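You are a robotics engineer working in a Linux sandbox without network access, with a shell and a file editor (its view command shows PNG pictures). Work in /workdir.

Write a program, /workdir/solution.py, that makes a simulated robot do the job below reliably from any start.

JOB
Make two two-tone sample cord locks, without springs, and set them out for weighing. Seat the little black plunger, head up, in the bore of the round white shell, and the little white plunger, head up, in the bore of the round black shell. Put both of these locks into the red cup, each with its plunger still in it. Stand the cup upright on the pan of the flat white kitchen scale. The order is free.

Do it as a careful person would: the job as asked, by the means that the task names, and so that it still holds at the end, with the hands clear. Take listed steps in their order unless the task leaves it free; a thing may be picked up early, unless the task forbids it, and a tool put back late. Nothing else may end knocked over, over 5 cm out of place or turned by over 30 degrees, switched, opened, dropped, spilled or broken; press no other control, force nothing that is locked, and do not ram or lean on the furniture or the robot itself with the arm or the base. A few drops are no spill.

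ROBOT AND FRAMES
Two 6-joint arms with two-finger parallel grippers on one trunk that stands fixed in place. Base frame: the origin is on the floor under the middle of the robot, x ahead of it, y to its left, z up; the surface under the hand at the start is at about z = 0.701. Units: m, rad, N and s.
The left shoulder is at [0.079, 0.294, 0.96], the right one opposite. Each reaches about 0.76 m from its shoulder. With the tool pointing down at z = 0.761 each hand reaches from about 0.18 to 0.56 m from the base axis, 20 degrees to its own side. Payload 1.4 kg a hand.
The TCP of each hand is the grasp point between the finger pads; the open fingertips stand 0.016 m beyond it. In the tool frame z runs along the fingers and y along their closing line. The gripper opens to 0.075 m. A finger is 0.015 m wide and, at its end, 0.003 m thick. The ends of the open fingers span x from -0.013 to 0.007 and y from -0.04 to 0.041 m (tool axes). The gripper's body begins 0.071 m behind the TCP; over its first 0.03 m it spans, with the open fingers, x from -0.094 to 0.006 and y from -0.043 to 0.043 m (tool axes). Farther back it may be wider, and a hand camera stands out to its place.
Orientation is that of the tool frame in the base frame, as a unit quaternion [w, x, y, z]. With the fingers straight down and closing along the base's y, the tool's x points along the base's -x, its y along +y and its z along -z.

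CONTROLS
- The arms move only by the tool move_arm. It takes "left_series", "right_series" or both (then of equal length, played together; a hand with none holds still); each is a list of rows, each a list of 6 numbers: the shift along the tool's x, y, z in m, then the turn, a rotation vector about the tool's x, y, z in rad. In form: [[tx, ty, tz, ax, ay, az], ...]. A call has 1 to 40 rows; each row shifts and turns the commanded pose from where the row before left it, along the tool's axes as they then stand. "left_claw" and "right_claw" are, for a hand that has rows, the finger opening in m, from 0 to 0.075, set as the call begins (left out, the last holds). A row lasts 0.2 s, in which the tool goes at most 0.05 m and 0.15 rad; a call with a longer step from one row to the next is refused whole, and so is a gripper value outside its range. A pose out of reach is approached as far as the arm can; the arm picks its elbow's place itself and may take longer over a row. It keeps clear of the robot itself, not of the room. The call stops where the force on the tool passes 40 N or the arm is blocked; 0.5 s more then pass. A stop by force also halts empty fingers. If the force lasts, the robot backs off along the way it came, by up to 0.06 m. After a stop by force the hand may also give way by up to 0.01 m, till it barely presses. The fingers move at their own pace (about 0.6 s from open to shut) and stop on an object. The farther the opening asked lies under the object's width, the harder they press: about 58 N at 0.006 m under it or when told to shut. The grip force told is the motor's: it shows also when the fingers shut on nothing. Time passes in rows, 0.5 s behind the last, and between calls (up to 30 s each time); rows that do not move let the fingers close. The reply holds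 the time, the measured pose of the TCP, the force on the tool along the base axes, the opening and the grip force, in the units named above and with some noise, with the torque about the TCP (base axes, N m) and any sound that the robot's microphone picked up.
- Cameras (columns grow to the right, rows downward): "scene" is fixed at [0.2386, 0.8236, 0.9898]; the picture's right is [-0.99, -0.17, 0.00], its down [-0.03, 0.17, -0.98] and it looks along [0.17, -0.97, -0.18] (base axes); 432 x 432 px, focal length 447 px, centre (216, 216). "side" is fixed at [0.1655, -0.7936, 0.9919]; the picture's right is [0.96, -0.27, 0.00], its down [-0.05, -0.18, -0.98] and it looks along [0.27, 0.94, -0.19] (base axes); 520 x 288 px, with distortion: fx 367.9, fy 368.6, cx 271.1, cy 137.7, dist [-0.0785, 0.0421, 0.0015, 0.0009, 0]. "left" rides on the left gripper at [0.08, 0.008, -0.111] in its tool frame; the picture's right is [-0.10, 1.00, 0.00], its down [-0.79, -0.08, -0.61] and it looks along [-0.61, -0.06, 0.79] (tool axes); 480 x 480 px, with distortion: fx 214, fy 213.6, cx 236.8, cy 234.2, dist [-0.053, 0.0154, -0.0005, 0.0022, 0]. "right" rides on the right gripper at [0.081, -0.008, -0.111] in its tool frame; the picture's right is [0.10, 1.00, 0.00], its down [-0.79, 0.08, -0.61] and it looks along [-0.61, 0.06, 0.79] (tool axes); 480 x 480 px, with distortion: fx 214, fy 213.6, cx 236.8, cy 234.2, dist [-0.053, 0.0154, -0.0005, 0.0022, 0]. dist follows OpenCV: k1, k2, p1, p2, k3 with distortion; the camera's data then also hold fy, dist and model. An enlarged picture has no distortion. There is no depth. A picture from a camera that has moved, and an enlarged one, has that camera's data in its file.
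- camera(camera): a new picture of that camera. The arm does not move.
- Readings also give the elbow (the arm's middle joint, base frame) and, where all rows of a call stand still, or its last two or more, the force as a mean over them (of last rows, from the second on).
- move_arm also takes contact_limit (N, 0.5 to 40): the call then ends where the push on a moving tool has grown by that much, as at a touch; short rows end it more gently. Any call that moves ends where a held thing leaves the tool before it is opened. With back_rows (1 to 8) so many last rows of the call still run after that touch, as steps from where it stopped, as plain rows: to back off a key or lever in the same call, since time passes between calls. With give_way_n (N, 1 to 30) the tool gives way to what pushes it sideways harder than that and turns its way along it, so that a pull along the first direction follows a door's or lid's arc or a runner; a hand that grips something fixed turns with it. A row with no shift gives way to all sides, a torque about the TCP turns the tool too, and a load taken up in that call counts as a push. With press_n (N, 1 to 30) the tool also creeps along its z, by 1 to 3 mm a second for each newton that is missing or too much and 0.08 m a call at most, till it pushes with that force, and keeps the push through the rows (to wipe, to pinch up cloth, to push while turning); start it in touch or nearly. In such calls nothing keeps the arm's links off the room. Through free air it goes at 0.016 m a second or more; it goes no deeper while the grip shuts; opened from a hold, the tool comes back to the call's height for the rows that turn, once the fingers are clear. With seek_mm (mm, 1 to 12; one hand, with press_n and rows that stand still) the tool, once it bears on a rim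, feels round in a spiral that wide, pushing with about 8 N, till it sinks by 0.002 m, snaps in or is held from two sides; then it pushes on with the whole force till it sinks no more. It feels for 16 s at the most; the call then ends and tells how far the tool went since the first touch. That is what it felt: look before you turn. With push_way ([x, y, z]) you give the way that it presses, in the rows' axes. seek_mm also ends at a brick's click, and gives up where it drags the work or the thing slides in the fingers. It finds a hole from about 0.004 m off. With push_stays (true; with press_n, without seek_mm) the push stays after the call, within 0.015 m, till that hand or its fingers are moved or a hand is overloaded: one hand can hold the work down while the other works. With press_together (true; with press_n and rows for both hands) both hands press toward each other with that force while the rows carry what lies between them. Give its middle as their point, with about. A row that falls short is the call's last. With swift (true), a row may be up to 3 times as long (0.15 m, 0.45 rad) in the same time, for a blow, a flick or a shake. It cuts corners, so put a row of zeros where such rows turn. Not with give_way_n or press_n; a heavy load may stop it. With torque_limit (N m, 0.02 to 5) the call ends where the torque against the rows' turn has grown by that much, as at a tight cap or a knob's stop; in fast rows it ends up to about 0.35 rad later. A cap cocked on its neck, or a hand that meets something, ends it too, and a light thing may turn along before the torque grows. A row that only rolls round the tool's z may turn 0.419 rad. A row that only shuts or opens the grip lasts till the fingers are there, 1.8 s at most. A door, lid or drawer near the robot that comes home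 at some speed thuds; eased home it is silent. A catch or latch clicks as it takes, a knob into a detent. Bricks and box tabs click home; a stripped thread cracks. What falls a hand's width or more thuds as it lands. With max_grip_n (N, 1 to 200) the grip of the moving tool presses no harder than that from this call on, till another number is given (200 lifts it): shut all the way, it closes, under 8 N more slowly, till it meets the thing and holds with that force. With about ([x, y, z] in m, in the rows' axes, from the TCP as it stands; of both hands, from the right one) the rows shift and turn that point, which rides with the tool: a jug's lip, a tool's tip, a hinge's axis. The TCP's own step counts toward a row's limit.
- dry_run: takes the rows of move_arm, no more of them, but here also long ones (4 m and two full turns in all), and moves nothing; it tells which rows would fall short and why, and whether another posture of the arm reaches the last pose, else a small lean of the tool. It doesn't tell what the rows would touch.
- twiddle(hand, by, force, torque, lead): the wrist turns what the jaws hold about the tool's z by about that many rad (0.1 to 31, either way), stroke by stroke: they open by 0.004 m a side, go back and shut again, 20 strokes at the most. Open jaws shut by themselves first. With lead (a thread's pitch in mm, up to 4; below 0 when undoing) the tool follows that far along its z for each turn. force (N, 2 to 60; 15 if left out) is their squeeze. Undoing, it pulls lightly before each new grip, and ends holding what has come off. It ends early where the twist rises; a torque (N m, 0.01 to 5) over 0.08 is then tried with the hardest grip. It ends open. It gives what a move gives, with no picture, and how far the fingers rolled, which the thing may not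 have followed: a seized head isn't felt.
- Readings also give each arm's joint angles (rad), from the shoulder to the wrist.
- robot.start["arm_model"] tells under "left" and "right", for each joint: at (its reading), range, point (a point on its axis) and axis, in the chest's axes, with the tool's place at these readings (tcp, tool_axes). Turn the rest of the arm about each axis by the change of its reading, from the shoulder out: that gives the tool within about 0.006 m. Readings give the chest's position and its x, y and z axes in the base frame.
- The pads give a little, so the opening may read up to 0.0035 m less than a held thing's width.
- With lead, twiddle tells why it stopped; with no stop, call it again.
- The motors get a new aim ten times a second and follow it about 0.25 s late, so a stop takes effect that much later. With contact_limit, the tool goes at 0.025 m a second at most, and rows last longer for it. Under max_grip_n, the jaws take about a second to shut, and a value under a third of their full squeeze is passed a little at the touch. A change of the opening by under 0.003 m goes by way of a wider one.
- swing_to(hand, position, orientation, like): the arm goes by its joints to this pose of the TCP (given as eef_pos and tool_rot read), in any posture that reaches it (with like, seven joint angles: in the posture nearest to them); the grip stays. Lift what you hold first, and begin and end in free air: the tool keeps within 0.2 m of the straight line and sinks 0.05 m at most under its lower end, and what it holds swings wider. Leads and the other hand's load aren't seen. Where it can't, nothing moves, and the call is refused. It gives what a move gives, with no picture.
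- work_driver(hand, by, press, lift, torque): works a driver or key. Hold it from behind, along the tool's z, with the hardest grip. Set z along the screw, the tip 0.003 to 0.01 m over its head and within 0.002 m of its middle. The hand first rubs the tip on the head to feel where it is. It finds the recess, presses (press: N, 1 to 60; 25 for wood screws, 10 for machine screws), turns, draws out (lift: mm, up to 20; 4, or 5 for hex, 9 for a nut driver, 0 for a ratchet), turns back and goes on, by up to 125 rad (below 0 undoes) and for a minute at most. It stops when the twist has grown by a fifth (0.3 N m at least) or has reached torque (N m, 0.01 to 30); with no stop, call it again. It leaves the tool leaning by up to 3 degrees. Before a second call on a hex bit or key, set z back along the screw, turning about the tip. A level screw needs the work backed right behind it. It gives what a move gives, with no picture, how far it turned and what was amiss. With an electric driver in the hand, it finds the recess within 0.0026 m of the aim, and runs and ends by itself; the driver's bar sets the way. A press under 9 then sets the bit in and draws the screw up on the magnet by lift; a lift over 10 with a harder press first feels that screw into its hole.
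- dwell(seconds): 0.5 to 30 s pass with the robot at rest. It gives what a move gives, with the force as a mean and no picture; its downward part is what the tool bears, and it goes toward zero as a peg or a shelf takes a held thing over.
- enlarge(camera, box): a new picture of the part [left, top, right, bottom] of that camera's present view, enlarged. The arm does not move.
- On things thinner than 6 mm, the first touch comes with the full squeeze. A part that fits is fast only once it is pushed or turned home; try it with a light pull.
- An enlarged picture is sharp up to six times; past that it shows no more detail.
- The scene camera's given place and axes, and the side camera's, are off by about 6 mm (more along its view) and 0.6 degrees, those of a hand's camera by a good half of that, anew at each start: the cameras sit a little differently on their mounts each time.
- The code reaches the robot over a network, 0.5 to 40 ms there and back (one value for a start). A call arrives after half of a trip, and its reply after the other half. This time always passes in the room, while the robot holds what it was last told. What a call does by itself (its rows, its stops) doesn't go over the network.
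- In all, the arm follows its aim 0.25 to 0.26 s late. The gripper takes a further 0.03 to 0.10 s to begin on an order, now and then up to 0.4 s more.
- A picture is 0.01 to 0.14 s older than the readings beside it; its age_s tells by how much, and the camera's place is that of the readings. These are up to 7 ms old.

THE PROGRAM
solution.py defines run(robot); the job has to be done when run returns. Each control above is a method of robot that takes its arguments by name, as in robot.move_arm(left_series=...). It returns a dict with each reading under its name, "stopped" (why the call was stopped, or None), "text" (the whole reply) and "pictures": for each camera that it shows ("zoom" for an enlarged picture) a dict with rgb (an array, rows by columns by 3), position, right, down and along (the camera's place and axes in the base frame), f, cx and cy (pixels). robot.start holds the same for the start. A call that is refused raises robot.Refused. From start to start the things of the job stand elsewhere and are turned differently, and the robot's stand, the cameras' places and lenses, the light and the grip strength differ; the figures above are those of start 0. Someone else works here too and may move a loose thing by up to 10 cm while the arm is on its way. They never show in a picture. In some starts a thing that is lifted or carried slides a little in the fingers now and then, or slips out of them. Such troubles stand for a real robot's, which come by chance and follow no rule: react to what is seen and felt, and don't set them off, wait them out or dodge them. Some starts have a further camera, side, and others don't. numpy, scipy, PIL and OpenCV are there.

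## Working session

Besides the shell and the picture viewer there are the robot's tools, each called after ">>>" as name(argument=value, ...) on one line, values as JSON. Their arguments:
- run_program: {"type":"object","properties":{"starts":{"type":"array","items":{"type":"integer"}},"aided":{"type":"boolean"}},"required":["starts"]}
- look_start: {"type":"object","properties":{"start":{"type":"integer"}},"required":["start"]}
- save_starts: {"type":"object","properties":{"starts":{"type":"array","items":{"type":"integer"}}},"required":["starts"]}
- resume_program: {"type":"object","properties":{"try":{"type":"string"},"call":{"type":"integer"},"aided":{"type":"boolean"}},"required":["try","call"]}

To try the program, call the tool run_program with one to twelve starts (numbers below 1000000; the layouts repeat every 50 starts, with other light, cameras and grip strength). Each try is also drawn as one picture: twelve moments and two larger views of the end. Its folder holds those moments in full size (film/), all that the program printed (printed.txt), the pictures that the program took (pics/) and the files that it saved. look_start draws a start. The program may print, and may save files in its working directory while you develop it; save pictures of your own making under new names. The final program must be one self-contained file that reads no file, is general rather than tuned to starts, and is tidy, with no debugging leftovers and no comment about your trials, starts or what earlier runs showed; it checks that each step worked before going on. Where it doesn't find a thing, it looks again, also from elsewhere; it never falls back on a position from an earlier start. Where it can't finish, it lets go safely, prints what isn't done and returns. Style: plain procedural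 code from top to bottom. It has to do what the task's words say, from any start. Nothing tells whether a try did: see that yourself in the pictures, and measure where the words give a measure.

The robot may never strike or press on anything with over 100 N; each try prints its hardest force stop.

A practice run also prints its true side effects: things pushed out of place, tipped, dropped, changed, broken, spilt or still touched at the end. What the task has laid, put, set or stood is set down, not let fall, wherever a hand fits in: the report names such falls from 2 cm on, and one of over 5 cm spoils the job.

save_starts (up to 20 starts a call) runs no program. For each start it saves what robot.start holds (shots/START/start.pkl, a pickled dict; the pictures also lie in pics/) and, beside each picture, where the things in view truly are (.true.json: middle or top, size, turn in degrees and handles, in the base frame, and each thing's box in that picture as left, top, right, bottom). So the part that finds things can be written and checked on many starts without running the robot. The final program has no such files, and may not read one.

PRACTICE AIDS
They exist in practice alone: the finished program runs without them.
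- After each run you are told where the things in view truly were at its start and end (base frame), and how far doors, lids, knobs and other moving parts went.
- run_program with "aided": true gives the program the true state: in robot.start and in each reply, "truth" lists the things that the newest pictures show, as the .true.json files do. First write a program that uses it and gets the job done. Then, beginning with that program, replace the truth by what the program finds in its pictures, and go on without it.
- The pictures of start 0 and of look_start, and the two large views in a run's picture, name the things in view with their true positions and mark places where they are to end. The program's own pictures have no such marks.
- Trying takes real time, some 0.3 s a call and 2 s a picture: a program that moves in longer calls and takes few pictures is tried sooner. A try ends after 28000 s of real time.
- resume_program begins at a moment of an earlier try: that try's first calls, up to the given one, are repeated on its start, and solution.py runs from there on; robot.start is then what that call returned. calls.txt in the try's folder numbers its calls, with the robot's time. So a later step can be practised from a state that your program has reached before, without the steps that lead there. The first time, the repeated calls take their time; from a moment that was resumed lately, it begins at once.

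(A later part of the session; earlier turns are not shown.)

```bash
cd /workdir; ls; ls dev dev/src; wc -l dev/src/*
```

```text
dev
pics
runs
shots
solution.py
start0
view
dev:
an1.py
an2.py
an3.py
exp_0.py
exp_a.py
exp_b.py
exp_base.py
exp_c.py
exp_d.py
exp_data.py
exp_dry.py
exp_ins.py
exp_prof.py
exp_s.py
exp_side.py
exp_sv.py
exp_t.py
exp_tips.py
keep.pkl
kin.py
lay.py
layouts.pkl
lg.sh
lib.py
mk.sh
mont.py
none.py
one.py
prof.py
sheet.py
src
src_old
src_v1
summ.py
t10.py
t11.py
t12.py
t13.py
t14.py
t15.py
t16.py
t17.py
t18.py
t19.py
t2.py
t20.py
t21.py
t3.py
t4.py
t5.py
t6.py
t7.py
t8.py
t9.py
tfit.py
tr.py
views.pkl

dev/src:
10_kin.py
15_dbg.py
20_move.py
30_fit.py
40_look.py
50_scene.py
55_measure.py
60_plan.py
65_search.py
70_parts.py
75_cup.py
80_run.py
  115 dev/src/10_kin.py
   28 dev/src/15_dbg.py
  146 dev/src/20_move.py
  187 dev/src/30_fit.py
  119 dev/src/40_look.py
  158 dev/src/50_scene.py
  154 dev/src/55_measure.py
  145 dev/src/60_plan.py
  106 dev/src/65_search.py
  291 dev/src/70_parts.py
  217 dev/src/75_cup.py
   72 dev/src/80_run.py
 1738 total
```

```bash
cd /workdir; cat dev/src/10_kin.py dev/src/15_dbg.py dev/src/20_move.py
```

```text
import cv2
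import numpy as np
from scipy import ndimage
from scipy.spatial.transform import Rotation

HANDS = ("left", "right")
JOINTS = [0, 1, 3, 4, 5, 6]  # the six joints that move, among the seven that are read
STIFFNESS = np.array([80.0, 80.0, 80.0, 10.0, 10.0, 10.0])  # of the joints' motors, N m / rad
UP = np.array([0.0, 0.0, 1.0])
TIP = 0.016  # the fingertips' place along the tool's z

OTHER = {"black": "white", "white": "black"}
PARTS = [(kind, tone) for kind in ("shell", "plunger") for tone in OTHER]

TABLE = 0.701
CUP, CUP_HEIGHT = 0.0405, 0.065  # radius and height of the rim
BOWL, BOWL_HEIGHT = 0.1, 0.065
BOX_HEIGHT = 0.078
SCALE_LENGTH, SCALE_WIDTH, SCALE_HEIGHT = 0.22, 0.17, 0.018
BUTTON = np.array([-0.085, -0.057])  # the tare button, ahead of and left of the scale's middle


# ---------------------------------------------------------------- geometry

def unit(v):
    return v / np.linalg.norm(v)


def turn(rotvec):
    return cv2.Rodrigues(np.asarray(rotvec, float))[0]


def turn_vector(matrix):
    return Rotation.from_matrix(matrix).as_rotvec()


def wrap(angle):
    return (angle + np.pi) % (2 * np.pi) - np.pi


def heading(yaw):
    return np.array([np.cos(yaw), np.sin(yaw), 0.0])


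def tool_axes(yaw, tilt=0.0, roll=0.0):
    """Fingers down, camera looking toward yaw; tilt leans the fingers that way, roll sideways."""
    return turn([0, 0, yaw]) @ turn([roll, 0, 0]) @ turn([0, -tilt, 0]) @ np.diag([-1.0, 1.0, -1.0])


# ---------------------------------------------------------------- kinematics

def make_arm(start, hand):
    model = start["arm_model"][hand]
    chest = np.array(start["chest position"])
    axes = np.array(model["axis"])[JOINTS]
    at = np.array(model["at"])[JOINTS]
    return {
        "hand": hand,
        "at": at,
        "range": np.array(model["range"])[JOINTS],
        "points": np.array(model["point"])[JOINTS] + chest,
        "axes": axes / np.linalg.norm(axes, axis=1, keepdims=True),
        "tcp": np.array(model["tcp"]) + chest,
        "tool": Rotation.from_matrix(np.array(model["tool_axes"]).T).as_matrix(),
        "q": at.copy(),  # joint angles as read
        "aim": at.copy(),  # where the motors are believed to aim
        "band": np.array([3.8, 13.5, 5.0, 4.5, 5.0, 4.5]) * 1e-3,  # lag of a sliding joint
        "opening": start[hand + "_opening"],
        "held": None,  # what the hand holds: its name, and its middle and axis in the tool's frame
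        "measured": False,
        "parked": False,
    }


def forward(arm, q):
    """The TCP's place and axes, and the Jacobian, at joint angles q."""
    rot, shift, points, axes = np.eye(3), np.zeros(3), [], []
    for point, axis, angle in zip(arm["points"], arm["axes"], q - arm["at"]):
        points.append(rot @ point + shift)
        axes.append(rot @ axis)
        step = turn(axis * angle)
        shift = shift + rot @ (point - step @ point)
        rot = rot @ step
    place = rot @ arm["tcp"] + shift
    axes = np.array(axes)
    return place, rot @ arm["tool"], np.vstack([np.cross(axes, place - np.array(points)).T, axes.T])


def inverse(arm, place, axes, seed=None, margin=0.03):
    """Joint angles for a pose of the TCP, or None if it is out of reach."""
    if seed is None:
        away = place - arm["points"][0]
        bearing = np.arctan2(away[1], away[0])
        sign = arm["axes"][0][2]
        twist = wrap(np.arctan2(axes[1, 1], axes[0, 1]) - np.pi / 2 - bearing)
        seed = np.array([sign * bearing, 0.7, 1.6, 0.6, 1.57, -sign * twist])
    q = np.array(seed, float)
    for _ in range(30):
        p, rot, jacobian = forward(arm, q)
        error = np.r_[place - p, cv2.Rodrigues(axes @ rot.T)[0].ravel()]
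        if np.abs(error).max() < 2e-5:
            low, high = arm["range"].T
            return q if np.all(q > low + margin) and np.all(q < high - margin) and q[2] > 0.55 else None
        step = np.linalg.solve(jacobian.T @ jacobian + 1e-5 * np.eye(6), jacobian.T @ error)
        q += step * min(1.0, 0.4 / np.abs(step).max())
    return None


def read_joints(arm, reply):
    """The joint readings, refined by the finer reading of the TCP."""
    read = np.array(reply[arm["hand"] + "_joint angles"])[JOINTS]
    place, _, jacobian = forward(arm, read)
    system = np.vstack([jacobian[:3] / 1.2e-4, np.eye(6) / 3e-4])
    target = np.r_[(np.array(reply[arm["hand"] + "_eef_pos"]) - place) / 1.2e-4, np.zeros(6)]
    return read + np.linalg.lstsq(system, target, rcond=None)[0]
import pickle, time
np.set_printoptions(linewidth=200,suppress=True,precision=2)
TRACE=[]
def trace(kind,picture,curves):
    at,_=outline_in_picture(picture,curves)
    at=at[in_sight(picture,at)]
    if TRACE and TRACE[-1]['picture']['rgb'] is picture['rgb']: TRACE[-1]['at']=np.vstack([TRACE[-1]['at'],at]);TRACE[-1]['kind']+=' '+kind
    else: TRACE.append(dict(kind=kind,picture={k:v for k,v in picture.items() if k not in("field","channels")},at=at))
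def dump():
    pickle.dump(TRACE,open('trace.pkl','wb'))
def log(job,*a):
    print('%5.1f #%d'%(job['reply']['clock'],len(TRACE)-1),*[('%.3f'%x if isinstance(x,float) else x) for x in a],file=open('log.txt','a'))
def truth(job,arm,label=''):
    if 'truth' not in job['robot'].start: return
    T=job['robot'].camera(camera=arm['hand'])['truth']
    log(job,'  TRUTH',label,*['%s%s/%s'%(t['name'].split()[-1][:2],np.round(np.array(t['centre'])*1000).astype(int).tolist(),t['tilt']) for t in T if t['name'] in('cord lock plunger','cord lock shell','red cup for rejects')])
JOB=[None]
def log_reply(job,reply):
    JOB[0]=job
    if reply["stopped"] or "out of reach" in reply["text"]: log(job, "  STOP", reply["stopped"], [l[-90:] for l in reply["text"].split("\n") if "reach" in l])
    h=[l for l in reply['text'].split('\n') if 'heard' in l]
    if h: log(job,'  '+h[0])
def rel(job,arm,yaw):
    if 'truth' not in job['robot'].start: return ''
    T=job['robot'].camera(camera=arm['hand'])['truth'];P=held_place(arm) if arm['held'] else stance(arm)[:3]
    f=lambda n:min((t for t in T if t['name']==n),key=lambda t:np.linalg.norm(t['centre']-P),default=dict(centre=[0,0,0],tilt=-1))
    a,b=f('cord lock plunger'),f('cord lock shell');d=1000*(np.array(a['centre'])-b['centre'])@tool_axes(yaw)
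    return 'T[%.0f %.0f %.0f] t %d %d'%(*d,a['tilt'],b['tilt'])


# ---------------------------------------------------------------- moving

def pose(arm):
    return forward(arm, arm["q"])[:2]


def stance_of(place, axes):
    """The fingertips' place and the tool's yaw, tilt and roll, as six numbers."""
    yaw, roll, pitch = Rotation.from_matrix(axes @ np.diag([-1.0, 1.0, -1.0])).as_euler("ZXY")
    return np.r_[place + TIP * axes[:, 2], yaw, -pitch, roll]


def stance(arm):
    return stance_of(*pose(arm))


def stance_pose(target):
    axes = tool_axes(*target[3:])
    return target[:3] - TIP * axes[:, 2], axes


def shifted(target, shift):
    return target + np.r_[shift, 0, 0, 0]


def rows_between(arm, aims):
    """Rows that take the commanded pose through these sets of joint angles."""
    rows, (place, axes, _) = [], forward(arm, aims[0])
    for aim in aims[1:]:
        next_place, next_axes, _ = forward(arm, aim)
        row = np.r_[axes.T @ (next_place - place), turn_vector(axes.T @ next_axes)]
        parts = int(np.ceil(max(np.linalg.norm(row[:3]) / 0.047, np.linalg.norm(row[3:]) / 0.145, 1e-9)))
        for part in range(parts):
            shift = turn(row[3:] * part / parts).T @ row[:3]
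            rows.append([float(x) for x in np.r_[shift, row[3:]] / parts])
        place, axes = next_place, next_axes
    return rows


def take_readings(job, arm, reply):
    job["reply"] = reply
    arm.update(q=read_joints(arm, reply), opening=reply[arm["hand"] + "_opening"], parked=False)
    log_reply(job, reply)


def play(job, arm, aims, claw=None, free=True, **options):
    """Sends the motors through these aims. In free air, a joint that slid tells where its aim really is."""
    hand, before = arm["hand"], arm["q"]
    rows = rows_between(arm, [arm["aim"]] + list(aims))
    if claw is not None:
        options[hand + "_claw"] = float(claw)
    for first in range(0, len(rows), 40):
        reply = job["robot"].move_arm(**{hand + "_series": rows[first:first + 40]}, **options)
        if reply["stopped"]:
            break
    take_readings(job, arm, reply)
    q, band = arm["q"], arm["band"]
    last = aims[-1] - (aims[-2] if len(aims) > 1 else arm["aim"])
    way = np.sign(np.where(np.abs(last) > 2 * band, last, q - before))
    slid = np.abs(q - before) > 0.0035
    short = "out of reach" in reply["text"]
    if reply["stopped"] or short:
        arm["aim"] = q.copy()
    elif free:
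        arm["aim"] = np.where(slid, q + way * band, np.clip(aims[-1], q - band, q + band))
    else:
        arm["aim"] = aims[-1]
    return not reply["stopped"] and not short


def follow(job, arm, path, **options):
    """Takes the joints along a path, leading each by its lag so that it ends where it should."""
    aims, last, lead = [], arm["q"], np.zeros(6)
    for q in path:
        step = q - last
        lead = np.where(np.abs(step) > 0.0012, np.sign(step) * arm["band"], lead)
        aims.append(q + lead)
        last = q
    return play(job, arm, aims, **options)


def glide(arm, targets, stride=0.03):
    """Joint angles along straight ways from stance to stance, or None if out of reach."""
    path, q, last = [], arm["q"], stance(arm)
    for target in targets:
        step = target - last
        count = int(np.ceil(max(np.linalg.norm(step[:3]) / stride, np.linalg.norm(step[3:]) / 0.11, 1e-9)))
        for share in np.arange(1, count + 1) / count:
            q = inverse(arm, *stance_pose(last + share * step), q, 0.0)
            if q is None:
                return None
            path.append(q)
        last = target
    return path


def go(job, arm, *targets, stride=0.03, **options):
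    path = glide(arm, targets, stride)
    return path is not None and follow(job, arm, path, **options)


def sweep(arm, start, end):
    """Joint angles along the straight way in joint space."""
    (p0, r0, _), (p1, r1, _) = forward(arm, start), forward(arm, end)
    count = max(np.linalg.norm(p1 - p0) / 0.035, np.linalg.norm(turn_vector(r0.T @ r1)) / 0.11, np.abs(end - start).max() / 0.15)
    count = int(np.ceil(count + 1e-9))
    return [start + (end - start) * step / count for step in range(1, count + 1)]


def stand_still(job, arm, rows, **options):
    """Rows without a step, for the fingers to move or for the arm's own pressing and seeking."""
    take_readings(job, arm, job["robot"].move_arm(**{arm["hand"] + "_series": [[0.0] * 6] * rows}, **options))


def bear_down(job, arm, up, force):
    """Leans straight down on what the tool touches, which the soft wrist would not do by itself."""
    lean = forward(arm, arm["q"])[2][:3].T @ (-force * up) / STIFFNESS
    lean += np.clip(lean, -arm["band"], arm["band"])
    play(job, arm, [arm["q"] + share * lean for share in (0.2, 0.4, 0.6, 0.8, 1.0, 1.0, 1.0)], free=False)


def let_off(job, arm):
    """Takes the push off what the tool touches."""
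    play(job, arm, [(arm["aim"] + arm["q"]) / 2, arm["q"]], free=False)


def press_down(job, arm, up, force, rows, **options):
    """Creeps down until the tool bears on something."""
    stand_still(job, arm, rows, press_n=force, push_way=[float(x) for x in -up @ pose(arm)[1]], **options)
    arm["aim"] = np.clip(arm["aim"], arm["q"] - arm["band"], arm["q"] + arm["band"])


def open_fingers(job, arm, opening):
    stand_still(job, arm, 3, **{arm["hand"] + "_claw": opening})
    arm["held"] = None


def shut_fingers(job, arm, force):
    """Shuts the fingers until they press, and tells how far apart they stay."""
    for _ in range(3):
        stand_still(job, arm, 6, max_grip_n=force, **{arm["hand"] + "_claw": 0.0})
        if job["reply"][arm["hand"] + "_grip_force"] > 0.6 * force:
            break
    return arm["opening"]
```

```bash
cd /workdir; cat dev/src/30_fit.py dev/src/40_look.py
```

```text
# ---------------------------------------------------------------- fitting parts in enlarged pictures
# Places and directions in this section are in the camera's own frame.

BALL = 0.0095  # a shell is a ball of this radius,
BALL_BELOW, BALL_ABOVE = 0.0082, 0.0076  # cut off so far below and above its middle,
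BORE = 0.0054  # with a bore of this radius
PEG, PEG_HEIGHT = 0.00477, 0.0152  # a plunger's radius and height,
HEAD, SKIRT_AT, HEAD_AT = 0.00492, 0.0026, 0.0141  # its head's radius, and the heights of its two widest edges
SEATED = 0.0088  # how far from the shell's middle the head's edge of a seated plunger lies


def camera_axes(picture):
    axes = np.column_stack([picture["right"], picture["down"], picture["along"]])
    u, _, vt = np.linalg.svd(axes)
    return u @ vt


def pixels(picture, points):
    return points[..., :2] / points[..., 2:] * picture["f"] + [picture["cx"], picture["cy"]]


def ray(picture, pixel):
    return np.array([(pixel[0] - picture["cx"]) / picture["f"], (pixel[1] - picture["cy"]) / picture["f"], 1.0])


def edge_channels(picture):
    """Brightness and warmth of colour, scaled so that their edges count alike."""
    if "channels" not in picture:
        red, green, blue = np.moveaxis(picture["rgb"].astype(np.float32), -1, 0)
        grey = 0.3 * red + 0.5 * green + 0.2 * blue
        warmth = 3.0 * (0.5 * (red + green) - blue * np.median((red + green + 1) / (2 * blue + 1)))
        picture["channels"] = np.dstack([cv2.GaussianBlur(grey, (0, 0), 0.8), cv2.GaussianBlur(warmth, (0, 0), 1.3)])
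    return picture["channels"]


def ring(middle, axis, radius, angles, toward):
    """Points and tangents of a circle; angle 0 lies on the side of the direction toward."""
    first = unit(toward - axis * (toward @ axis))
    second = np.cross(axis, first)
    cos, sin = np.cos(angles)[:, None], np.sin(angles)[:, None]
    return middle + radius * (cos * first + sin * second), cos * second - sin * first


def shell_outline(middle, axis, bore=False):
    """The curves that a shell shows: its limb and, if asked, the edge of its bore."""
    view, distance = unit(middle), np.linalg.norm(middle)
    limb_middle = middle - view * BALL ** 2 / distance
    limb_radius = BALL * np.sqrt(1 - (BALL / distance) ** 2)
    circle = np.linspace(0, 2 * np.pi, 150, endpoint=False)
    curves = [ring(limb_middle, view, limb_radius, circle, np.array([0.0, 1.0, 0.0]))]
    if bore:
        curves.append(ring(middle + BALL_ABOVE * axis, axis, BORE, circle[::2], -view))
    return curves


def plunger_outline(middle, axis):
    """The curves that a plunger shows: the near edge of its skirt, its sides and the far edge of its head."""
    foot = middle - PEG_HEIGHT / 2 * axis
    if foot @ axis > 0:
        skirt_way = foot
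    else:
        skirt_way = -foot
    limit = np.arccos(min(0.9, 1.3 * PEG / np.linalg.norm(np.cross(foot, axis))))
    curves = [ring(foot + SKIRT_AT * axis, axis, PEG, np.linspace(-limit, limit, 40), skirt_way),
              ring(foot + HEAD_AT * axis, axis, HEAD, np.linspace(limit, 2 * np.pi - limit, 50), skirt_way)]
    heights = np.linspace(SKIRT_AT, HEAD_AT - 0.002, 12)[:, None]
    for flank in ring(foot, axis, PEG, np.array([-limit, limit]), -foot)[0]:
        curves.append((flank + heights * axis, np.tile(axis, (len(heights), 1))))
    return curves


def leaned(axis, angles):
    """An axis turned by two small angles."""
    first = unit(np.cross(axis, [1.0, 0.0, 0.0]))
    return unit(axis + angles[0] * first + angles[1] * np.cross(axis, first))


def outline_in_picture(picture, curves):
    points, tangents = (np.vstack(part) for part in zip(*curves))
    at = pixels(picture, points)
    along = pixels(picture, points + 1e-4 * tangents) - at
    along /= np.linalg.norm(along, axis=1, keepdims=True) + 1e-12
    return at, along[:, ::-1] * [1, -1]


def edge_offsets(channels, at, normals, reach):
    """How far along each normal the nearest clear edge lies, and how strong it is."""
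    steps = np.arange(-reach - 1, reach + 1.01, 0.5)
    profile = 0
    for slide in (-2.0, -1.0, 0.0, 1.0, 2.0):
        spots = (at + slide * normals[:, ::-1] * [1, -1])[:, None] + steps[:, None] * normals[:, None]
        spots = spots.astype(np.float32)
        profile = profile + cv2.remap(channels, spots[..., 0], spots[..., 1], cv2.INTER_CUBIC, borderMode=cv2.BORDER_REPLICATE) / 5
    slope = np.linalg.norm(profile[:, 2:] - profile[:, :-2], axis=2)
    slope *= ((profile[:, 1:-1, 0] + 5) / (profile[..., 0].mean(axis=1, keepdims=True) + 5)) ** 2.5  # dark things look shrunk
    steps = steps[1:-1]
    peaks = (slope[:, 1:-1] >= slope[:, :-2]) & (slope[:, 1:-1] > slope[:, 2:])
    score = peaks * np.sqrt(slope[:, 1:-1]) * np.exp(-0.5 * (steps[1:-1] / (0.8 * reach)) ** 2)
    best, rows = score.argmax(axis=1) + 1, np.arange(len(at))
    before, top, after = slope[rows, best - 1], slope[rows, best], slope[rows, best + 1]
    offsets = steps[best] + 0.25 * np.clip((after - before) / np.maximum(2 * top - before - after, 1e-6), -1, 1)
    return offsets, np.where(score.max(axis=1) > 0, top, 0.0)


def in_sight(picture, at):
    """Which of these pixels lie in the picture and aren't hidden."""
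    across, down = np.clip(np.round(at).astype(int), 0, 479).T
    return np.all((at > 3) & (at < 476), axis=1) & picture["open"][down, across]


def fit_outline(picture, outline, start, spread, reaches=(6, 4, 3, 2, 2)):
    """Moves an outline's parameters onto the edges. Returns them and how well it fits, from 0 to 1."""
    values, spread = np.array(start, float), np.array(spread, float)
    for reach in reaches:
        at, normals = outline_in_picture(picture, outline(values))
        offsets, strength = edge_offsets(edge_channels(picture), at, normals, reach)
        seen = in_sight(picture, at)
        trust = seen * np.clip((strength - 1.0) / 4.0, 0, 1)
        slopes = np.column_stack([((outline_in_picture(picture, outline(values + step))[0] - at) * normals).sum(axis=1) / step.sum()
                                  for step in np.diag(spread * 1e-3)])
        change = np.zeros(len(values))
        for width in np.geomspace(reach, 0.25 * reach, 6):
            miss = offsets - slopes @ change
            weight = trust / (1 + (miss / width) ** 2) ** 2
            normal = slopes.T @ (weight[:, None] * slopes) + np.diag(0.5 / spread ** 2)
            change = np.linalg.solve(normal, slopes.T @ (weight * offsets) + 0.5 * (start - values) / spread ** 2)
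        values = values + change
    share = (trust * (np.abs(miss) < 0.8)).sum() / max(seen.sum(), 0.3 * len(seen))
    return values, (share + agreement(picture, outline(values))) / 2


def edge_field(dx, dy, seen, clear, blur):
    """Edges as doubled directions; those that are stronger than clear count little more for it."""
    scale = seen / ((dx ** 2 + dy ** 2).sum(axis=2) + clear ** 2)
    return [cv2.GaussianBlur(np.float32(part.sum(axis=2) * scale), (0, 0), blur) for part in (dx ** 2 - dy ** 2, 2 * dx * dy)]


def doubled(normals):
    return normals[..., 0] ** 2 - normals[..., 1] ** 2, 2 * normals[..., 0] * normals[..., 1]


def picture_field(picture):
    if "field" not in picture:
        dy, dx = np.gradient(cv2.GaussianBlur(edge_channels(picture), (0, 0), 1.2), axis=(0, 1))
        picture["field"] = np.dstack(edge_field(dx, dy, picture["open"], 2.0, 1.3))
    return picture["field"]


def agreement(picture, curves):
    """How well the picture's edges run along an outline, from 0 to 1."""
    at, normals = outline_in_picture(picture, curves)
    seen = in_sight(picture, at)
    across, down = np.round(at[seen]).astype(int).T
    return (picture_field(picture)[down, across] * np.column_stack(doubled(normals[seen]))).sum() / max(seen.sum(), 0.3 * len(seen))


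def best_shifts(picture, curves, reach, count):
    """The shifts in the picture, up to reach, at which an outline lies best on edges."""
    at, normals = outline_in_picture(picture, curves)
    field = picture_field(picture)
    total = np.zeros((2 * reach + 1, 2 * reach + 1), np.float32)
    for (u, v), (nx, ny) in list(zip(np.round(at).astype(int), normals))[::2]:
        left, top = max(u - reach, 0), max(v - reach, 0)
        patch = field[top:max(v + reach + 1, 0), left:max(u + reach + 1, 0)] @ np.float32([nx * nx - ny * ny, 2 * nx * ny])
        total[top - v + reach:, left - u + reach:][:patch.shape[0], :patch.shape[1]] += patch
    shifts = []
    for _ in range(count):
        v, u = np.unravel_index(total.argmax(), total.shape)
        shifts.append(np.array([u - reach, v - reach], float))
        total[max(v - 6, 0):v + 7, max(u - 6, 0):u + 7] = -np.inf
    return shifts


def find_outline(picture, shape, guess, reach, sizes=(1.0, 0.955, 1.045, 0.91, 1.09)):
    """Finds a shape, a function of its place, within reach (m) of a guess. Returns the place and the share that fits."""
    best = (guess, 0.0)
    spread = [0.01, 0.01, 0.01 if len(sizes) > 1 else 0.0001]
    for size in sizes:
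        place = guess * size
        for shift in best_shifts(picture, shape(place), int(reach * picture["f"] / place[2]), 2):
            start = ray(picture, pixels(picture, place) + shift) * place[2]
            best = max(best, fit_outline(picture, shape, start, spread), key=lambda found: found[1])
        if best[1] > 0.75:
            break
    return best


# ---------------------------------------------------------------- looking with a hand's camera

FINGER = np.array([[0.006, 0.0, TIP], [0.006, 0.003, TIP], [-0.006, 0.0, TIP], [-0.006, 0.003, TIP],
                   [0.007, 0.0, -0.01], [0.007, 0.007, -0.01], [-0.027, 0.0, -0.01], [-0.027, 0.007, -0.01],
                   [0.007, 0.0, -0.044], [0.007, 0.02, -0.044], [-0.07, 0.0, -0.044], [-0.07, 0.02, -0.044]])


def mount_camera(arm, picture):
    """Notes the lens of the hand's camera and how it sits on the tool."""
    place, axes = pose(arm)
    arm["lens"] = picture
    arm["eye"] = axes.T @ (picture["position"] - place)
    arm["eye_axes"] = axes.T @ camera_axes(picture)


def camera_pose(arm):
    place, axes = pose(arm)
    return place + axes @ arm["eye"], axes @ arm["eye_axes"]


def tool_to_camera(arm, points):
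    return (points - arm["eye"]) @ arm["eye_axes"]


def lens_matrix(picture):
    return np.array([[picture["f"], 0, picture["cx"]], [0, picture.get("fy", picture["f"]), picture["cy"]], [0, 0, 1]])


def lens_pixels(picture, points):
    """Where points in the camera's frame show in a whole picture."""
    flat = np.asarray(points, float).reshape(-1, 1, 3)
    return cv2.projectPoints(flat, np.zeros(3), np.zeros(3), lens_matrix(picture), picture.get("dist"))[0][:, 0]


def enlarged(job, arm, box):
    picture = job["robot"].enlarge(camera=arm["hand"], box=box)["pictures"]["zoom"]
    picture["eye"], picture["axes"] = camera_pose(arm)
    picture["open"] = ~finger_cover(arm, picture)
    return picture


def close_up(job, arm, point, size=80):
    """An enlarged picture round a point in the camera's frame."""
    left, top = np.clip(np.round(lens_pixels(arm["lens"], point)[0] - size / 2), 0, 480 - size)
    return enlarged(job, arm, [int(left), int(top), int(left) + size, int(top) + size])


def wide_view(job, arm):
    picture = hide_held(arm, enlarged(job, arm, [0, 0, 480, 480]))
    picture["open"][295:] = False  # the gripper's body
    picture["open"] = ndimage.binary_erosion(picture["open"], iterations=3 if arm["measured"] else 9)
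    return picture


def in_camera(picture, place):
    return (place - picture["eye"]) @ picture["axes"]


def in_room(picture, point):
    return picture["eye"] + picture["axes"] @ point


def hull_mask(picture, at, margin=4):
    mask = np.zeros(picture["rgb"].shape[:2], np.uint8)
    cv2.fillConvexPoly(mask, cv2.convexHull(np.round(at).astype(np.int32)), 1)
    return cv2.dilate(mask, np.ones((2 * margin + 1,) * 2, np.uint8)) > 0


def hide_held(arm, picture):
    """Marks what lies behind a held part as hidden."""
    if arm["held"] and arm["held"]["name"] in PARTS:
        shape = plunger_outline if arm["held"]["name"][0] == "plunger" else shell_outline
        curves = shape(tool_to_camera(arm, arm["held"]["middle"]), arm["held"]["axis"] @ arm["eye_axes"])
        picture["open"] &= ~hull_mask(picture, outline_in_picture(picture, curves)[0])
    return picture


def finger_cover(arm, picture):
    """The pixels that lie behind the fingers."""
    corners = FINGER + [0, arm["opening"] / 2, 0]
    return np.any([hull_mask(picture, pixels(picture, tool_to_camera(arm, corners * [1, side, 1]))) for side in (-1, 1)], axis=0)


def find_fingertips(arm, picture, opening):
    """The point between the fingertips' front corners, in the camera's frame, or None."""
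    expected = tool_to_camera(arm, np.array([[0.006, side * (opening / 2 + 0.0016), TIP] for side in (-1, 1)]))
    across = unit(np.diff(pixels(picture, expected), axis=0)[0])
    down = np.array([-across[1], across[0]])
    grey = cv2.GaussianBlur(picture["rgb"].astype(np.float32).mean(axis=2), (0, 0), 0.8)
    rays = []
    for corner in pixels(picture, expected):
        rows, columns = np.mgrid[:grey.shape[0], :grey.shape[1]]
        along = (columns - corner[0]) * down[0] + (rows - corner[1]) * down[1]
        aside = (columns - corner[0]) * across[0] + (rows - corner[1]) * across[1]
        window = (np.abs(aside) < 85) & (along > -90) & (along < 130)
        dark, bright = np.percentile(grey[window], [5, 70])
        labels, count = ndimage.label(window & (grey < (dark + bright) / 2))
        if count == 0 or bright < 1.8 * dark:
            return None
        finger = labels == 1 + np.argmax(ndimage.sum(along > 110, labels, np.arange(1, count + 1)))
        end = np.sort(along[finger])[min(25, finger.sum() - 1)]
        stub = finger & (along > end + 4) & (along < end + 14)
        if abs(end) > 80 or not 180 < stub.sum() < 420:
            return None
        rays.append(ray(picture, corner + end * down + aside[stub].mean() * across))
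    scale = np.linalg.norm(expected[1] - expected[0]) / np.linalg.norm(rays[1] - rays[0])
    middle = (rays[0] + rays[1]) / 2 * scale
    return middle - expected.mean(axis=0)


def measure_hand(job, arm):
    """Corrects the camera's place on the tool by where it sees the open, empty fingertips."""
    picture = close_up(job, arm, tool_to_camera(arm, np.array([0.003, 0.0, TIP])))
    shift = find_fingertips(arm, picture, arm["opening"])
    if shift is not None and np.linalg.norm(shift) < 0.012:
        arm["eye"], arm["measured"] = arm["eye"] - arm["eye_axes"] @ shift, True
    return arm["measured"]
```

```bash
cd /workdir; cat dev/src/50_scene.py dev/src/55_measure.py
```

```text
# ---------------------------------------------------------------- finding things in wide pictures

CELL = 0.002
CORNER = np.array([0.1, -0.5])
GRID = CORNER + CELL * np.stack(np.mgrid[:400, :500], axis=-1)


def top_view(picture, height):
    """A wide picture's colours (as logarithms) on a level plane, and which cells it shows."""
    local = in_camera(picture, np.dstack([GRID, np.full(GRID.shape[:2], TABLE + height)]))
    local[..., 2] = np.maximum(local[..., 2], 1e-3)
    across, down = np.moveaxis(pixels(picture, local).astype(np.float32), -1, 0)
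    rgb = cv2.GaussianBlur(picture["rgb"].astype(np.float32), (0, 0), 0.5)
    colour = cv2.remap(rgb, across, down, cv2.INTER_LINEAR, borderMode=cv2.BORDER_REPLICATE)
    seen = cv2.remap(picture["open"].astype(np.uint8), across, down, cv2.INTER_NEAREST) > 0
    return cv2.GaussianBlur(np.log(colour + 4), (0, 0), 0.6), seen


def shades(colour):
    """Brightness, warmth and redness."""
    red, green, blue = np.moveaxis(colour, -1, 0)
    return (red + green + blue) / 3, (red + green) / 2 - blue, red - green


def disc(radius):
    size = 2 * int(round(radius / CELL)) + 1
    return cv2.getStructuringElement(cv2.MORPH_ELLIPSE, (size, size))


def mean_within(values, radius):
    return cv2.filter2D(values.astype(np.float32), -1, disc(radius) / np.float32(disc(radius).sum()))


def greyish(colour, seen):
    """The cells that are light and grey, as the mat is."""
    light, warmth, redness = shades(colour)
    grey = seen & (np.abs(warmth) < 0.35) & (np.abs(redness) < 0.25)
    return grey & (light > np.percentile(light[grey], 90) - 0.8) if grey.any() else grey


def bare_mat(picture):
    """The cells that show smooth, light grey ground."""
    colour, seen = top_view(picture, 0.0)
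    return greyish(colour, seen) & (np.hypot(*np.gradient(cv2.GaussianBlur(shades(colour)[0], (0, 0), 0.8))) < 0.035)


def small_blobs(picture, tone, height=0.008):
    """Small black or white things on grey ground, as (clearness, place), the clearest first."""
    colour, seen = top_view(picture, height)
    light, warmth, redness = shades(colour)
    neutral = ndimage.binary_erosion(seen & (np.abs(warmth) < 0.45) & (np.abs(redness) < 0.3))
    grey = ndimage.binary_erosion(greyish(colour, seen))
    if tone == "black":
        level, usable = -cv2.GaussianBlur(light, (0, 0), 0.8) / 0.55, neutral
    else:
        usable = neutral & (cv2.morphologyEx(grey.astype(np.uint8), cv2.MORPH_CLOSE, disc(0.01)) > 0)
        weight = usable * np.exp(light)
        level = cv2.GaussianBlur(warmth * weight, (0, 0), 1.2) / (cv2.GaussianBlur(weight, (0, 0), 1.2) + 1e-6) / 0.02
    peaks = usable & (level == cv2.dilate(np.where(usable, level, -np.inf).astype(np.float32), disc(0.004)))
    angles = np.linspace(0, 2 * np.pi, 24, endpoint=False)
    around = np.round(11 * np.column_stack([np.cos(angles), np.sin(angles)])).astype(int)
    blobs = []
    for cell in np.argwhere(peaks[12:-12, 12:-12]) + 12:
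        spots = tuple((cell + around).T)
        if grey[spots].sum() < 9:
            continue
        ground = np.percentile(level[spots][grey[spots]], 85)
        rise = level[tuple(cell)] - ground
        near = np.s_[cell[0] - 10:cell[0] + 11, cell[1] - 10:cell[1] + 11]
        if rise > 1:
            labels, _ = ndimage.label((level[near] > ground + 0.5 * rise) & usable[near])
            blob = labels == labels[10, 10]
            if 5 < blob.sum() < 170:
                blobs.append((min(rise, 3) * (grey[spots].sum() / seen[spots].sum()) ** 2, np.r_[GRID[near][blob].mean(axis=0), TABLE + height]))
    blobs.sort(key=lambda blob: -blob[0])
    return [blob for index, blob in enumerate(blobs) if all(np.linalg.norm(blob[1] - other[1]) > 0.012 for other in blobs[:index])]


def best_cell(score):
    cell = np.unravel_index(score.argmax(), score.shape)
    return float(score[cell]), GRID[cell]


def spot_bowl(picture):
    """How clearly the steel bowl's rim shows, and its middle."""
    colour, seen = top_view(picture, BOWL_HEIGHT)
    _, warmth, redness = shades(colour)
    likely = (mean_within(seen & (redness < -0.4), 0.09) < 0.01) & (mean_within(seen & (warmth > 0.4), 0.07) > 0.05)
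    offsets = CELL * np.stack(np.mgrid[-60:61, -60:61], axis=-1)
    distance = np.linalg.norm(offsets, axis=2) + 1e-9
    field, found = edge_field(*np.gradient(colour, axis=(0, 1)), seen, 0.04, 1.0), []
    for radius in BOWL * np.arange(0.88, 1.1, 0.025):
        rim = np.exp(-0.5 * ((distance - radius) / CELL) ** 2)
        kernels = [np.float32(part * rim / rim.sum()) for part in doubled(offsets / distance[..., None])]
        score = sum(cv2.filter2D(part, -1, kernel, borderType=cv2.BORDER_CONSTANT) for part, kernel in zip(field, kernels))
        found.append(best_cell(score * likely) + (radius,))
    return max(found, key=lambda match: match[0])


def spot_box(picture):
    """Places on which the blue box stands."""
    inside = True
    for height in (0.0, BOX_HEIGHT):
        colour, seen = top_view(picture, height)
        inside = inside & seen & (shades(colour)[2] < -0.5)
    return GRID[::5, ::5][cv2.morphologyEx(inside.astype(np.uint8), cv2.MORPH_OPEN, disc(0.002))[::5, ::5] > 0]


def spot_cups(picture):
    """The middles of red things of the cup's size that stand on the mat, the likeliest first."""
    colour, seen = top_view(picture, CUP_HEIGHT)
    _, warmth, redness = shades(colour)
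    red = ndimage.binary_fill_holes(seen & (redness > 0.45) & (redness > 0.9 * warmth))
    grey = greyish(colour, seen)
    labels, count = ndimage.label(red)
    depth = ndimage.distance_transform_edt(red) * CELL
    cups = []
    for label in range(1, count + 1):
        blob = labels == label
        radius, middle = best_cell(depth * blob)
        if 0.5 * CUP < radius < 1.3 * CUP and blob.sum() * CELL ** 2 < 9 * CUP ** 2:
            around = ndimage.binary_dilation(blob, iterations=10) & ~blob & seen
            cups.append((grey[around].mean() - abs(radius / CUP - 1), np.r_[middle, TABLE + CUP_HEIGHT]))
    return sorted((cup for cup in cups if cup[0] > 0), key=lambda cup: -cup[0])


def rectangle(length, width, count):
    """Points and normals along the straight sides of a rectangle round the origin."""
    points, normals = [], []
    for normal in np.array([[1, 0], [0, 1], [-1, 0], [0, -1]]):
        side = normal[::-1] * np.linspace(-0.42, 0.42, count)[:, None] + normal / 2
        points.append(side * [length, width])
        normals.append(np.tile(normal, (count, 1)))
    return np.vstack(points), np.vstack(normals)


def spot_scale(picture):
    """How clearly the scale shows, its middle, and the heading from its display to its pan.

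    Each black spot is tried as the tare button, with the scale's edges and its display round it."""
    colour, seen = top_view(picture, SCALE_HEIGHT)
    field = edge_field(*np.gradient(colour, axis=(0, 1)), seen, 0.04, 1.5)
    body, display = rectangle(SCALE_LENGTH, SCALE_WIDTH, 24), rectangle(0.024, 0.06, 10)
    points = np.vstack([body[0], display[0] + [BUTTON[0], 0]]) - BUTTON
    normals = np.vstack([body[1], display[1]])
    best = (0.0, None, 0.0)
    for _, button in small_blobs(picture, "black", SCALE_HEIGHT)[:12]:
        for yaw in np.arange(-np.pi, np.pi, 0.035):
            flat = turn([0, 0, yaw])[:2, :2]
            sizes = np.array([[along, across] for along in (0.9, 0.95, 1.0, 1.05, 1.1) for across in (0.92, 1.0, 1.08)])
            cells = np.moveaxis((button[:2] + (points * sizes[:, None]) @ flat.T - CORNER) / CELL, -1, 0)
            score = sum(ndimage.map_coordinates(part, cells, order=0) * weights
                        for part, weights in zip(field, doubled(normals @ flat.T))).mean(axis=1).max()
            if score > best[0]:
                best = (score, button - np.r_[flat @ BUTTON, 0], yaw)
    return best


# ---------------------------------------------------------------- measuring things from near by

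def samples(picture, at):
    """Brightness at those of these pixels that are in sight."""
    at = at[in_sight(picture, at)]
    return ndimage.map_coordinates(edge_channels(picture)[..., 0], at.T[::-1], order=1) if len(at) else np.zeros(1)


def tone_at(picture, inside, middle):
    """Whether the thing that has these points is black or white, against the ground round its middle."""
    around = ring(middle, unit(middle), 0.017, np.arange(0, 6.28, 0.1), UP)[0]
    ground = np.percentile(samples(picture, pixels(picture, around)), 70)
    return "black" if np.median(samples(picture, pixels(picture, inside))) < 0.45 * ground else "white"


def measure_head(picture, middle, axis):
    """How far from a shell's middle the head of the plunger in it stands, and how well that fits."""
    limb = outline_in_picture(picture, shell_outline(middle, axis))[0]
    on_limb = hull_mask(picture, limb, 3) & ~ndimage.binary_erosion(hull_mask(picture, limb, 0), iterations=3)
    inner = {**picture, "open": picture["open"] & ~on_limb}
    inner.pop("field", None)
    outline = lambda v: [ring(middle + v[0] * leaned(axis, v[1:]), axis, HEAD, np.linspace(1.2, 2 * np.pi - 1.2, 60), -middle),
                         ring(middle + BALL_ABOVE * leaned(axis, v[1:]), axis, BORE, np.linspace(-1.0, 1.0, 20), -middle)]
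    fits = [fit_outline(inner, outline, [height, 0, 0], [0.003, 0.06, 0.06], (8, 5, 3, 2)) for height in SEATED + np.arange(0, 0.007, 0.0015)]
    values, share = max(fits, key=lambda fit: fit[1])
    trace("lock %.1f %.2f" % (1000 * values[0], share), picture, shell_outline(middle, axis) + outline(values))
    return values[0], share


def measure_shell(picture, guess, up, reach):
    """A shell near a guess: its middle, its axis, its tone, and how far out the head of a plunger in it stands."""
    axis = up @ picture["axes"]
    middle, share = find_outline(picture, lambda place: shell_outline(place, axis), in_camera(picture, guess), reach)
    if share < 0.55:
        trace("no shell %.2f" % share, picture, shell_outline(middle, axis))
        return None
    tone = tone_at(picture, ring(middle, unit(middle), 0.8 * BALL, np.linspace(-2, 2, 40), -axis)[0], middle)
    top = ring(middle + SEATED * axis, axis, 0.003, np.linspace(-1.5, 1.5, 20), middle)[0]
    filled = in_sight(picture, pixels(picture, top)).all() and tone != tone_at(picture, top, middle)
    part = {"kind": "shell", "tone": tone, "place": in_room(picture, middle), "up": up, "head": None, "share": share}
    if filled:
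        part["head"], part["share"] = measure_head(picture, middle, axis)
    else:
        outline = lambda v: shell_outline(v[:3], leaned(axis, v[3:]), True)
        values, part["share"] = fit_outline(picture, outline, np.r_[middle, 0, 0], [0.01] * 3 + [0.07] * 2)
        part.update(place=in_room(picture, values[:3]), up=picture["axes"] @ leaned(axis, values[3:]))
        trace("%s %.2f" % (tone, part["share"]), picture, outline(values))
    return part


def measure_plunger(picture, guess, up, reach):
    """A plunger near a guess: its middle, its axis and its tone."""
    axis = up @ picture["axes"]
    middle, _ = find_outline(picture, lambda place: plunger_outline(place, axis), in_camera(picture, guess), reach)
    outline = lambda v: plunger_outline(v[:3], leaned(axis, v[3:]))
    values, share = fit_outline(picture, outline, np.r_[middle, 0, 0], [0.01] * 3 + [0.07] * 2)
    tone = tone_at(picture, ring(values[:3], unit(middle), 0.003, np.arange(0, 6.28, 0.2), axis)[0], middle)
    trace("%s %.2f" % (tone, share), picture, outline(values))
    if share < 0.55:
        return None
    return {"kind": "plunger", "tone": tone, "place": in_room(picture, values[:3]), "up": picture["axes"] @ leaned(axis, values[3:]), "share": share}


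def colourless(picture, middle):
    """Whether the thing at this place is black, grey or white."""
    at = pixels(picture, ring(middle, unit(middle), 0.003, np.arange(0, 6.28, 0.2), UP)[0])
    across, down = np.clip(np.round(at).astype(int), 0, 479).T
    _, warmth, redness = np.median(shades(np.log(picture["rgb"][down, across] + 8.0)), axis=1)
    return abs(warmth) < 0.27 and abs(redness) < 0.2


def look_at(job, arm, place):
    eye, axes = camera_pose(arm)
    return hide_held(arm, close_up(job, arm, (place - eye) @ axes))


def examine(job, arm, place):
    """Takes a close look at a blob, and tells which part it is."""
    picture = look_at(job, arm, place)
    part = measure_shell(picture, place, UP, 0.007) or measure_plunger(picture, place, UP, 0.005)
    if part and colourless(picture, in_camera(picture, part["place"])):
        return part | {"near": arm["hand"] if np.linalg.norm(part["place"] - picture["eye"]) < 0.28 else None}
    return None


def look_again(job, arm, part, reach=0.006):
    """Measures a part anew where it was just seen."""
    measure = measure_shell if part["kind"] == "shell" else measure_plunger
    found = measure(look_at(job, arm, part["place"]), part["place"], part["up"], reach)
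    if found is None or found["tone"] != part["tone"]:
        return False
    part.update(found)
    return True


def measure_held(job, arm):
    """Measures anew where a held part sits between the fingers and, of a plunger, how it leans."""
    held = arm["held"]
    picture = close_up(job, arm, tool_to_camera(arm, held["middle"]))
    shape = plunger_outline if held["name"][0] == "plunger" else shell_outline
    axis = lambda lean: turn([0, lean, 0]) @ held["axis"]
    outline = lambda v: shape(tool_to_camera(arm, v[:3]), axis(v[3]) @ arm["eye_axes"])
    guess, fits = tool_to_camera(arm, held["middle"]), []
    for shift in [np.zeros(2)] + best_shifts(picture, outline(np.r_[held["middle"], 0.0]), 40, 3):
        start = arm["eye"] + arm["eye_axes"] @ ray(picture, pixels(picture, guess) + shift) * guess[2]
        fits.append(fit_outline(picture, outline, np.r_[start, 0.0], [0.001, 0.001, 0.001, 0.07], (5, 4, 3, 2, 2)))
    values, share = max(fits, key=lambda fit: fit[1] - 20 * np.linalg.norm(fit[0][:3] - held["middle"]))
    trace("held %.2f" % share, picture, outline(values))
    log(job, "  held", held["middle"] * 1000, values * [1000, 1000, 1000, 57], share)
    if share > 0.55:
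        held.update(middle=values[:3], axis=axis(values[3]))
    return share > 0.55


def measure_cup(job, arm, guess):
    """The middle of the cup's rim and its axis, or None."""
    eye, axes = camera_pose(arm)
    middle, axis = (guess - eye) @ axes, UP @ axes
    size = int(np.clip(3.2 * CUP * arm["lens"]["f"] * np.linalg.norm(middle) / middle[2] ** 2, 80, 400))
    picture = hide_held(arm, close_up(job, arm, middle, size))
    rim = lambda place, axis: [ring(place, axis, CUP, np.linspace(0, 2 * np.pi, 200, endpoint=False), -place)]
    middle, _ = find_outline(picture, lambda place: rim(place, axis), middle, 0.012, (1.0, 0.96, 1.04, 0.92, 1.08))
    outline = lambda v: rim(v[:3], leaned(axis, v[3:]))
    values, share = fit_outline(picture, outline, np.r_[middle, 0, 0], [0.01] * 3 + [0.05] * 2, (14, 10, 6, 4, 3, 2))
    trace("cup %.2f" % share, picture, outline(values))
    return {"place": in_room(picture, values[:3]), "up": axes @ leaned(axis, values[3:]), "share": share} if share > 0.35 else None


def shells_in_cup(picture, floor, up):
    """The tones of the shells that show on the cup's floor, and whether something else lies there."""
    cell = 0.0005
    offsets = cell * np.stack(np.mgrid[-70:71, -70:71], axis=-1)
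    first = unit(np.cross(up, [1.0, 0.0, 0.0]))
    at = pixels(picture, in_camera(picture, floor + offsets @ [first, np.cross(up, first)])).astype(np.float32)
    red, green, _ = np.moveaxis(cv2.remap(cv2.blur(picture["rgb"], (3, 3)), at[..., 0], at[..., 1], cv2.INTER_LINEAR) + 3.0, -1, 0)
    distance = np.linalg.norm(offsets, axis=2)
    middle = distance < 0.024
    ground_red, ground_green = np.median(red[middle]), np.median(green[middle])
    masks = {"white": (green > 1.3 * ground_green) & (red < 1.5 * green),
             "black": (red < 0.4 * ground_red) | ((red < 0.8 * ground_red) & (red < 1.4 * green))}
    rest = (masks["white"] | masks["black"]) & (distance < 0.028)
    band = np.float32((distance > 0.0058) & (distance < 0.008))[50:91, 50:91]
    tones = []
    for tone, mask in masks.items():
        score = cv2.filter2D(np.float32(mask), -1, band / band.sum()) * (distance < 0.027)
        spot = np.unravel_index(score.argmax(), score.shape)
        log(JOB[0], "  in cup", tone, float(score[spot]), offsets[spot] * 1000)
        if score[spot] > 0.55:
            tones.append(tone)
            rest &= np.linalg.norm(offsets - offsets[spot], axis=2) > 0.0125
    log(JOB[0], "  rest", rest.sum() * cell ** 2 * 1e6)
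    return tones, rest.sum() * cell ** 2 > 6e-5
```

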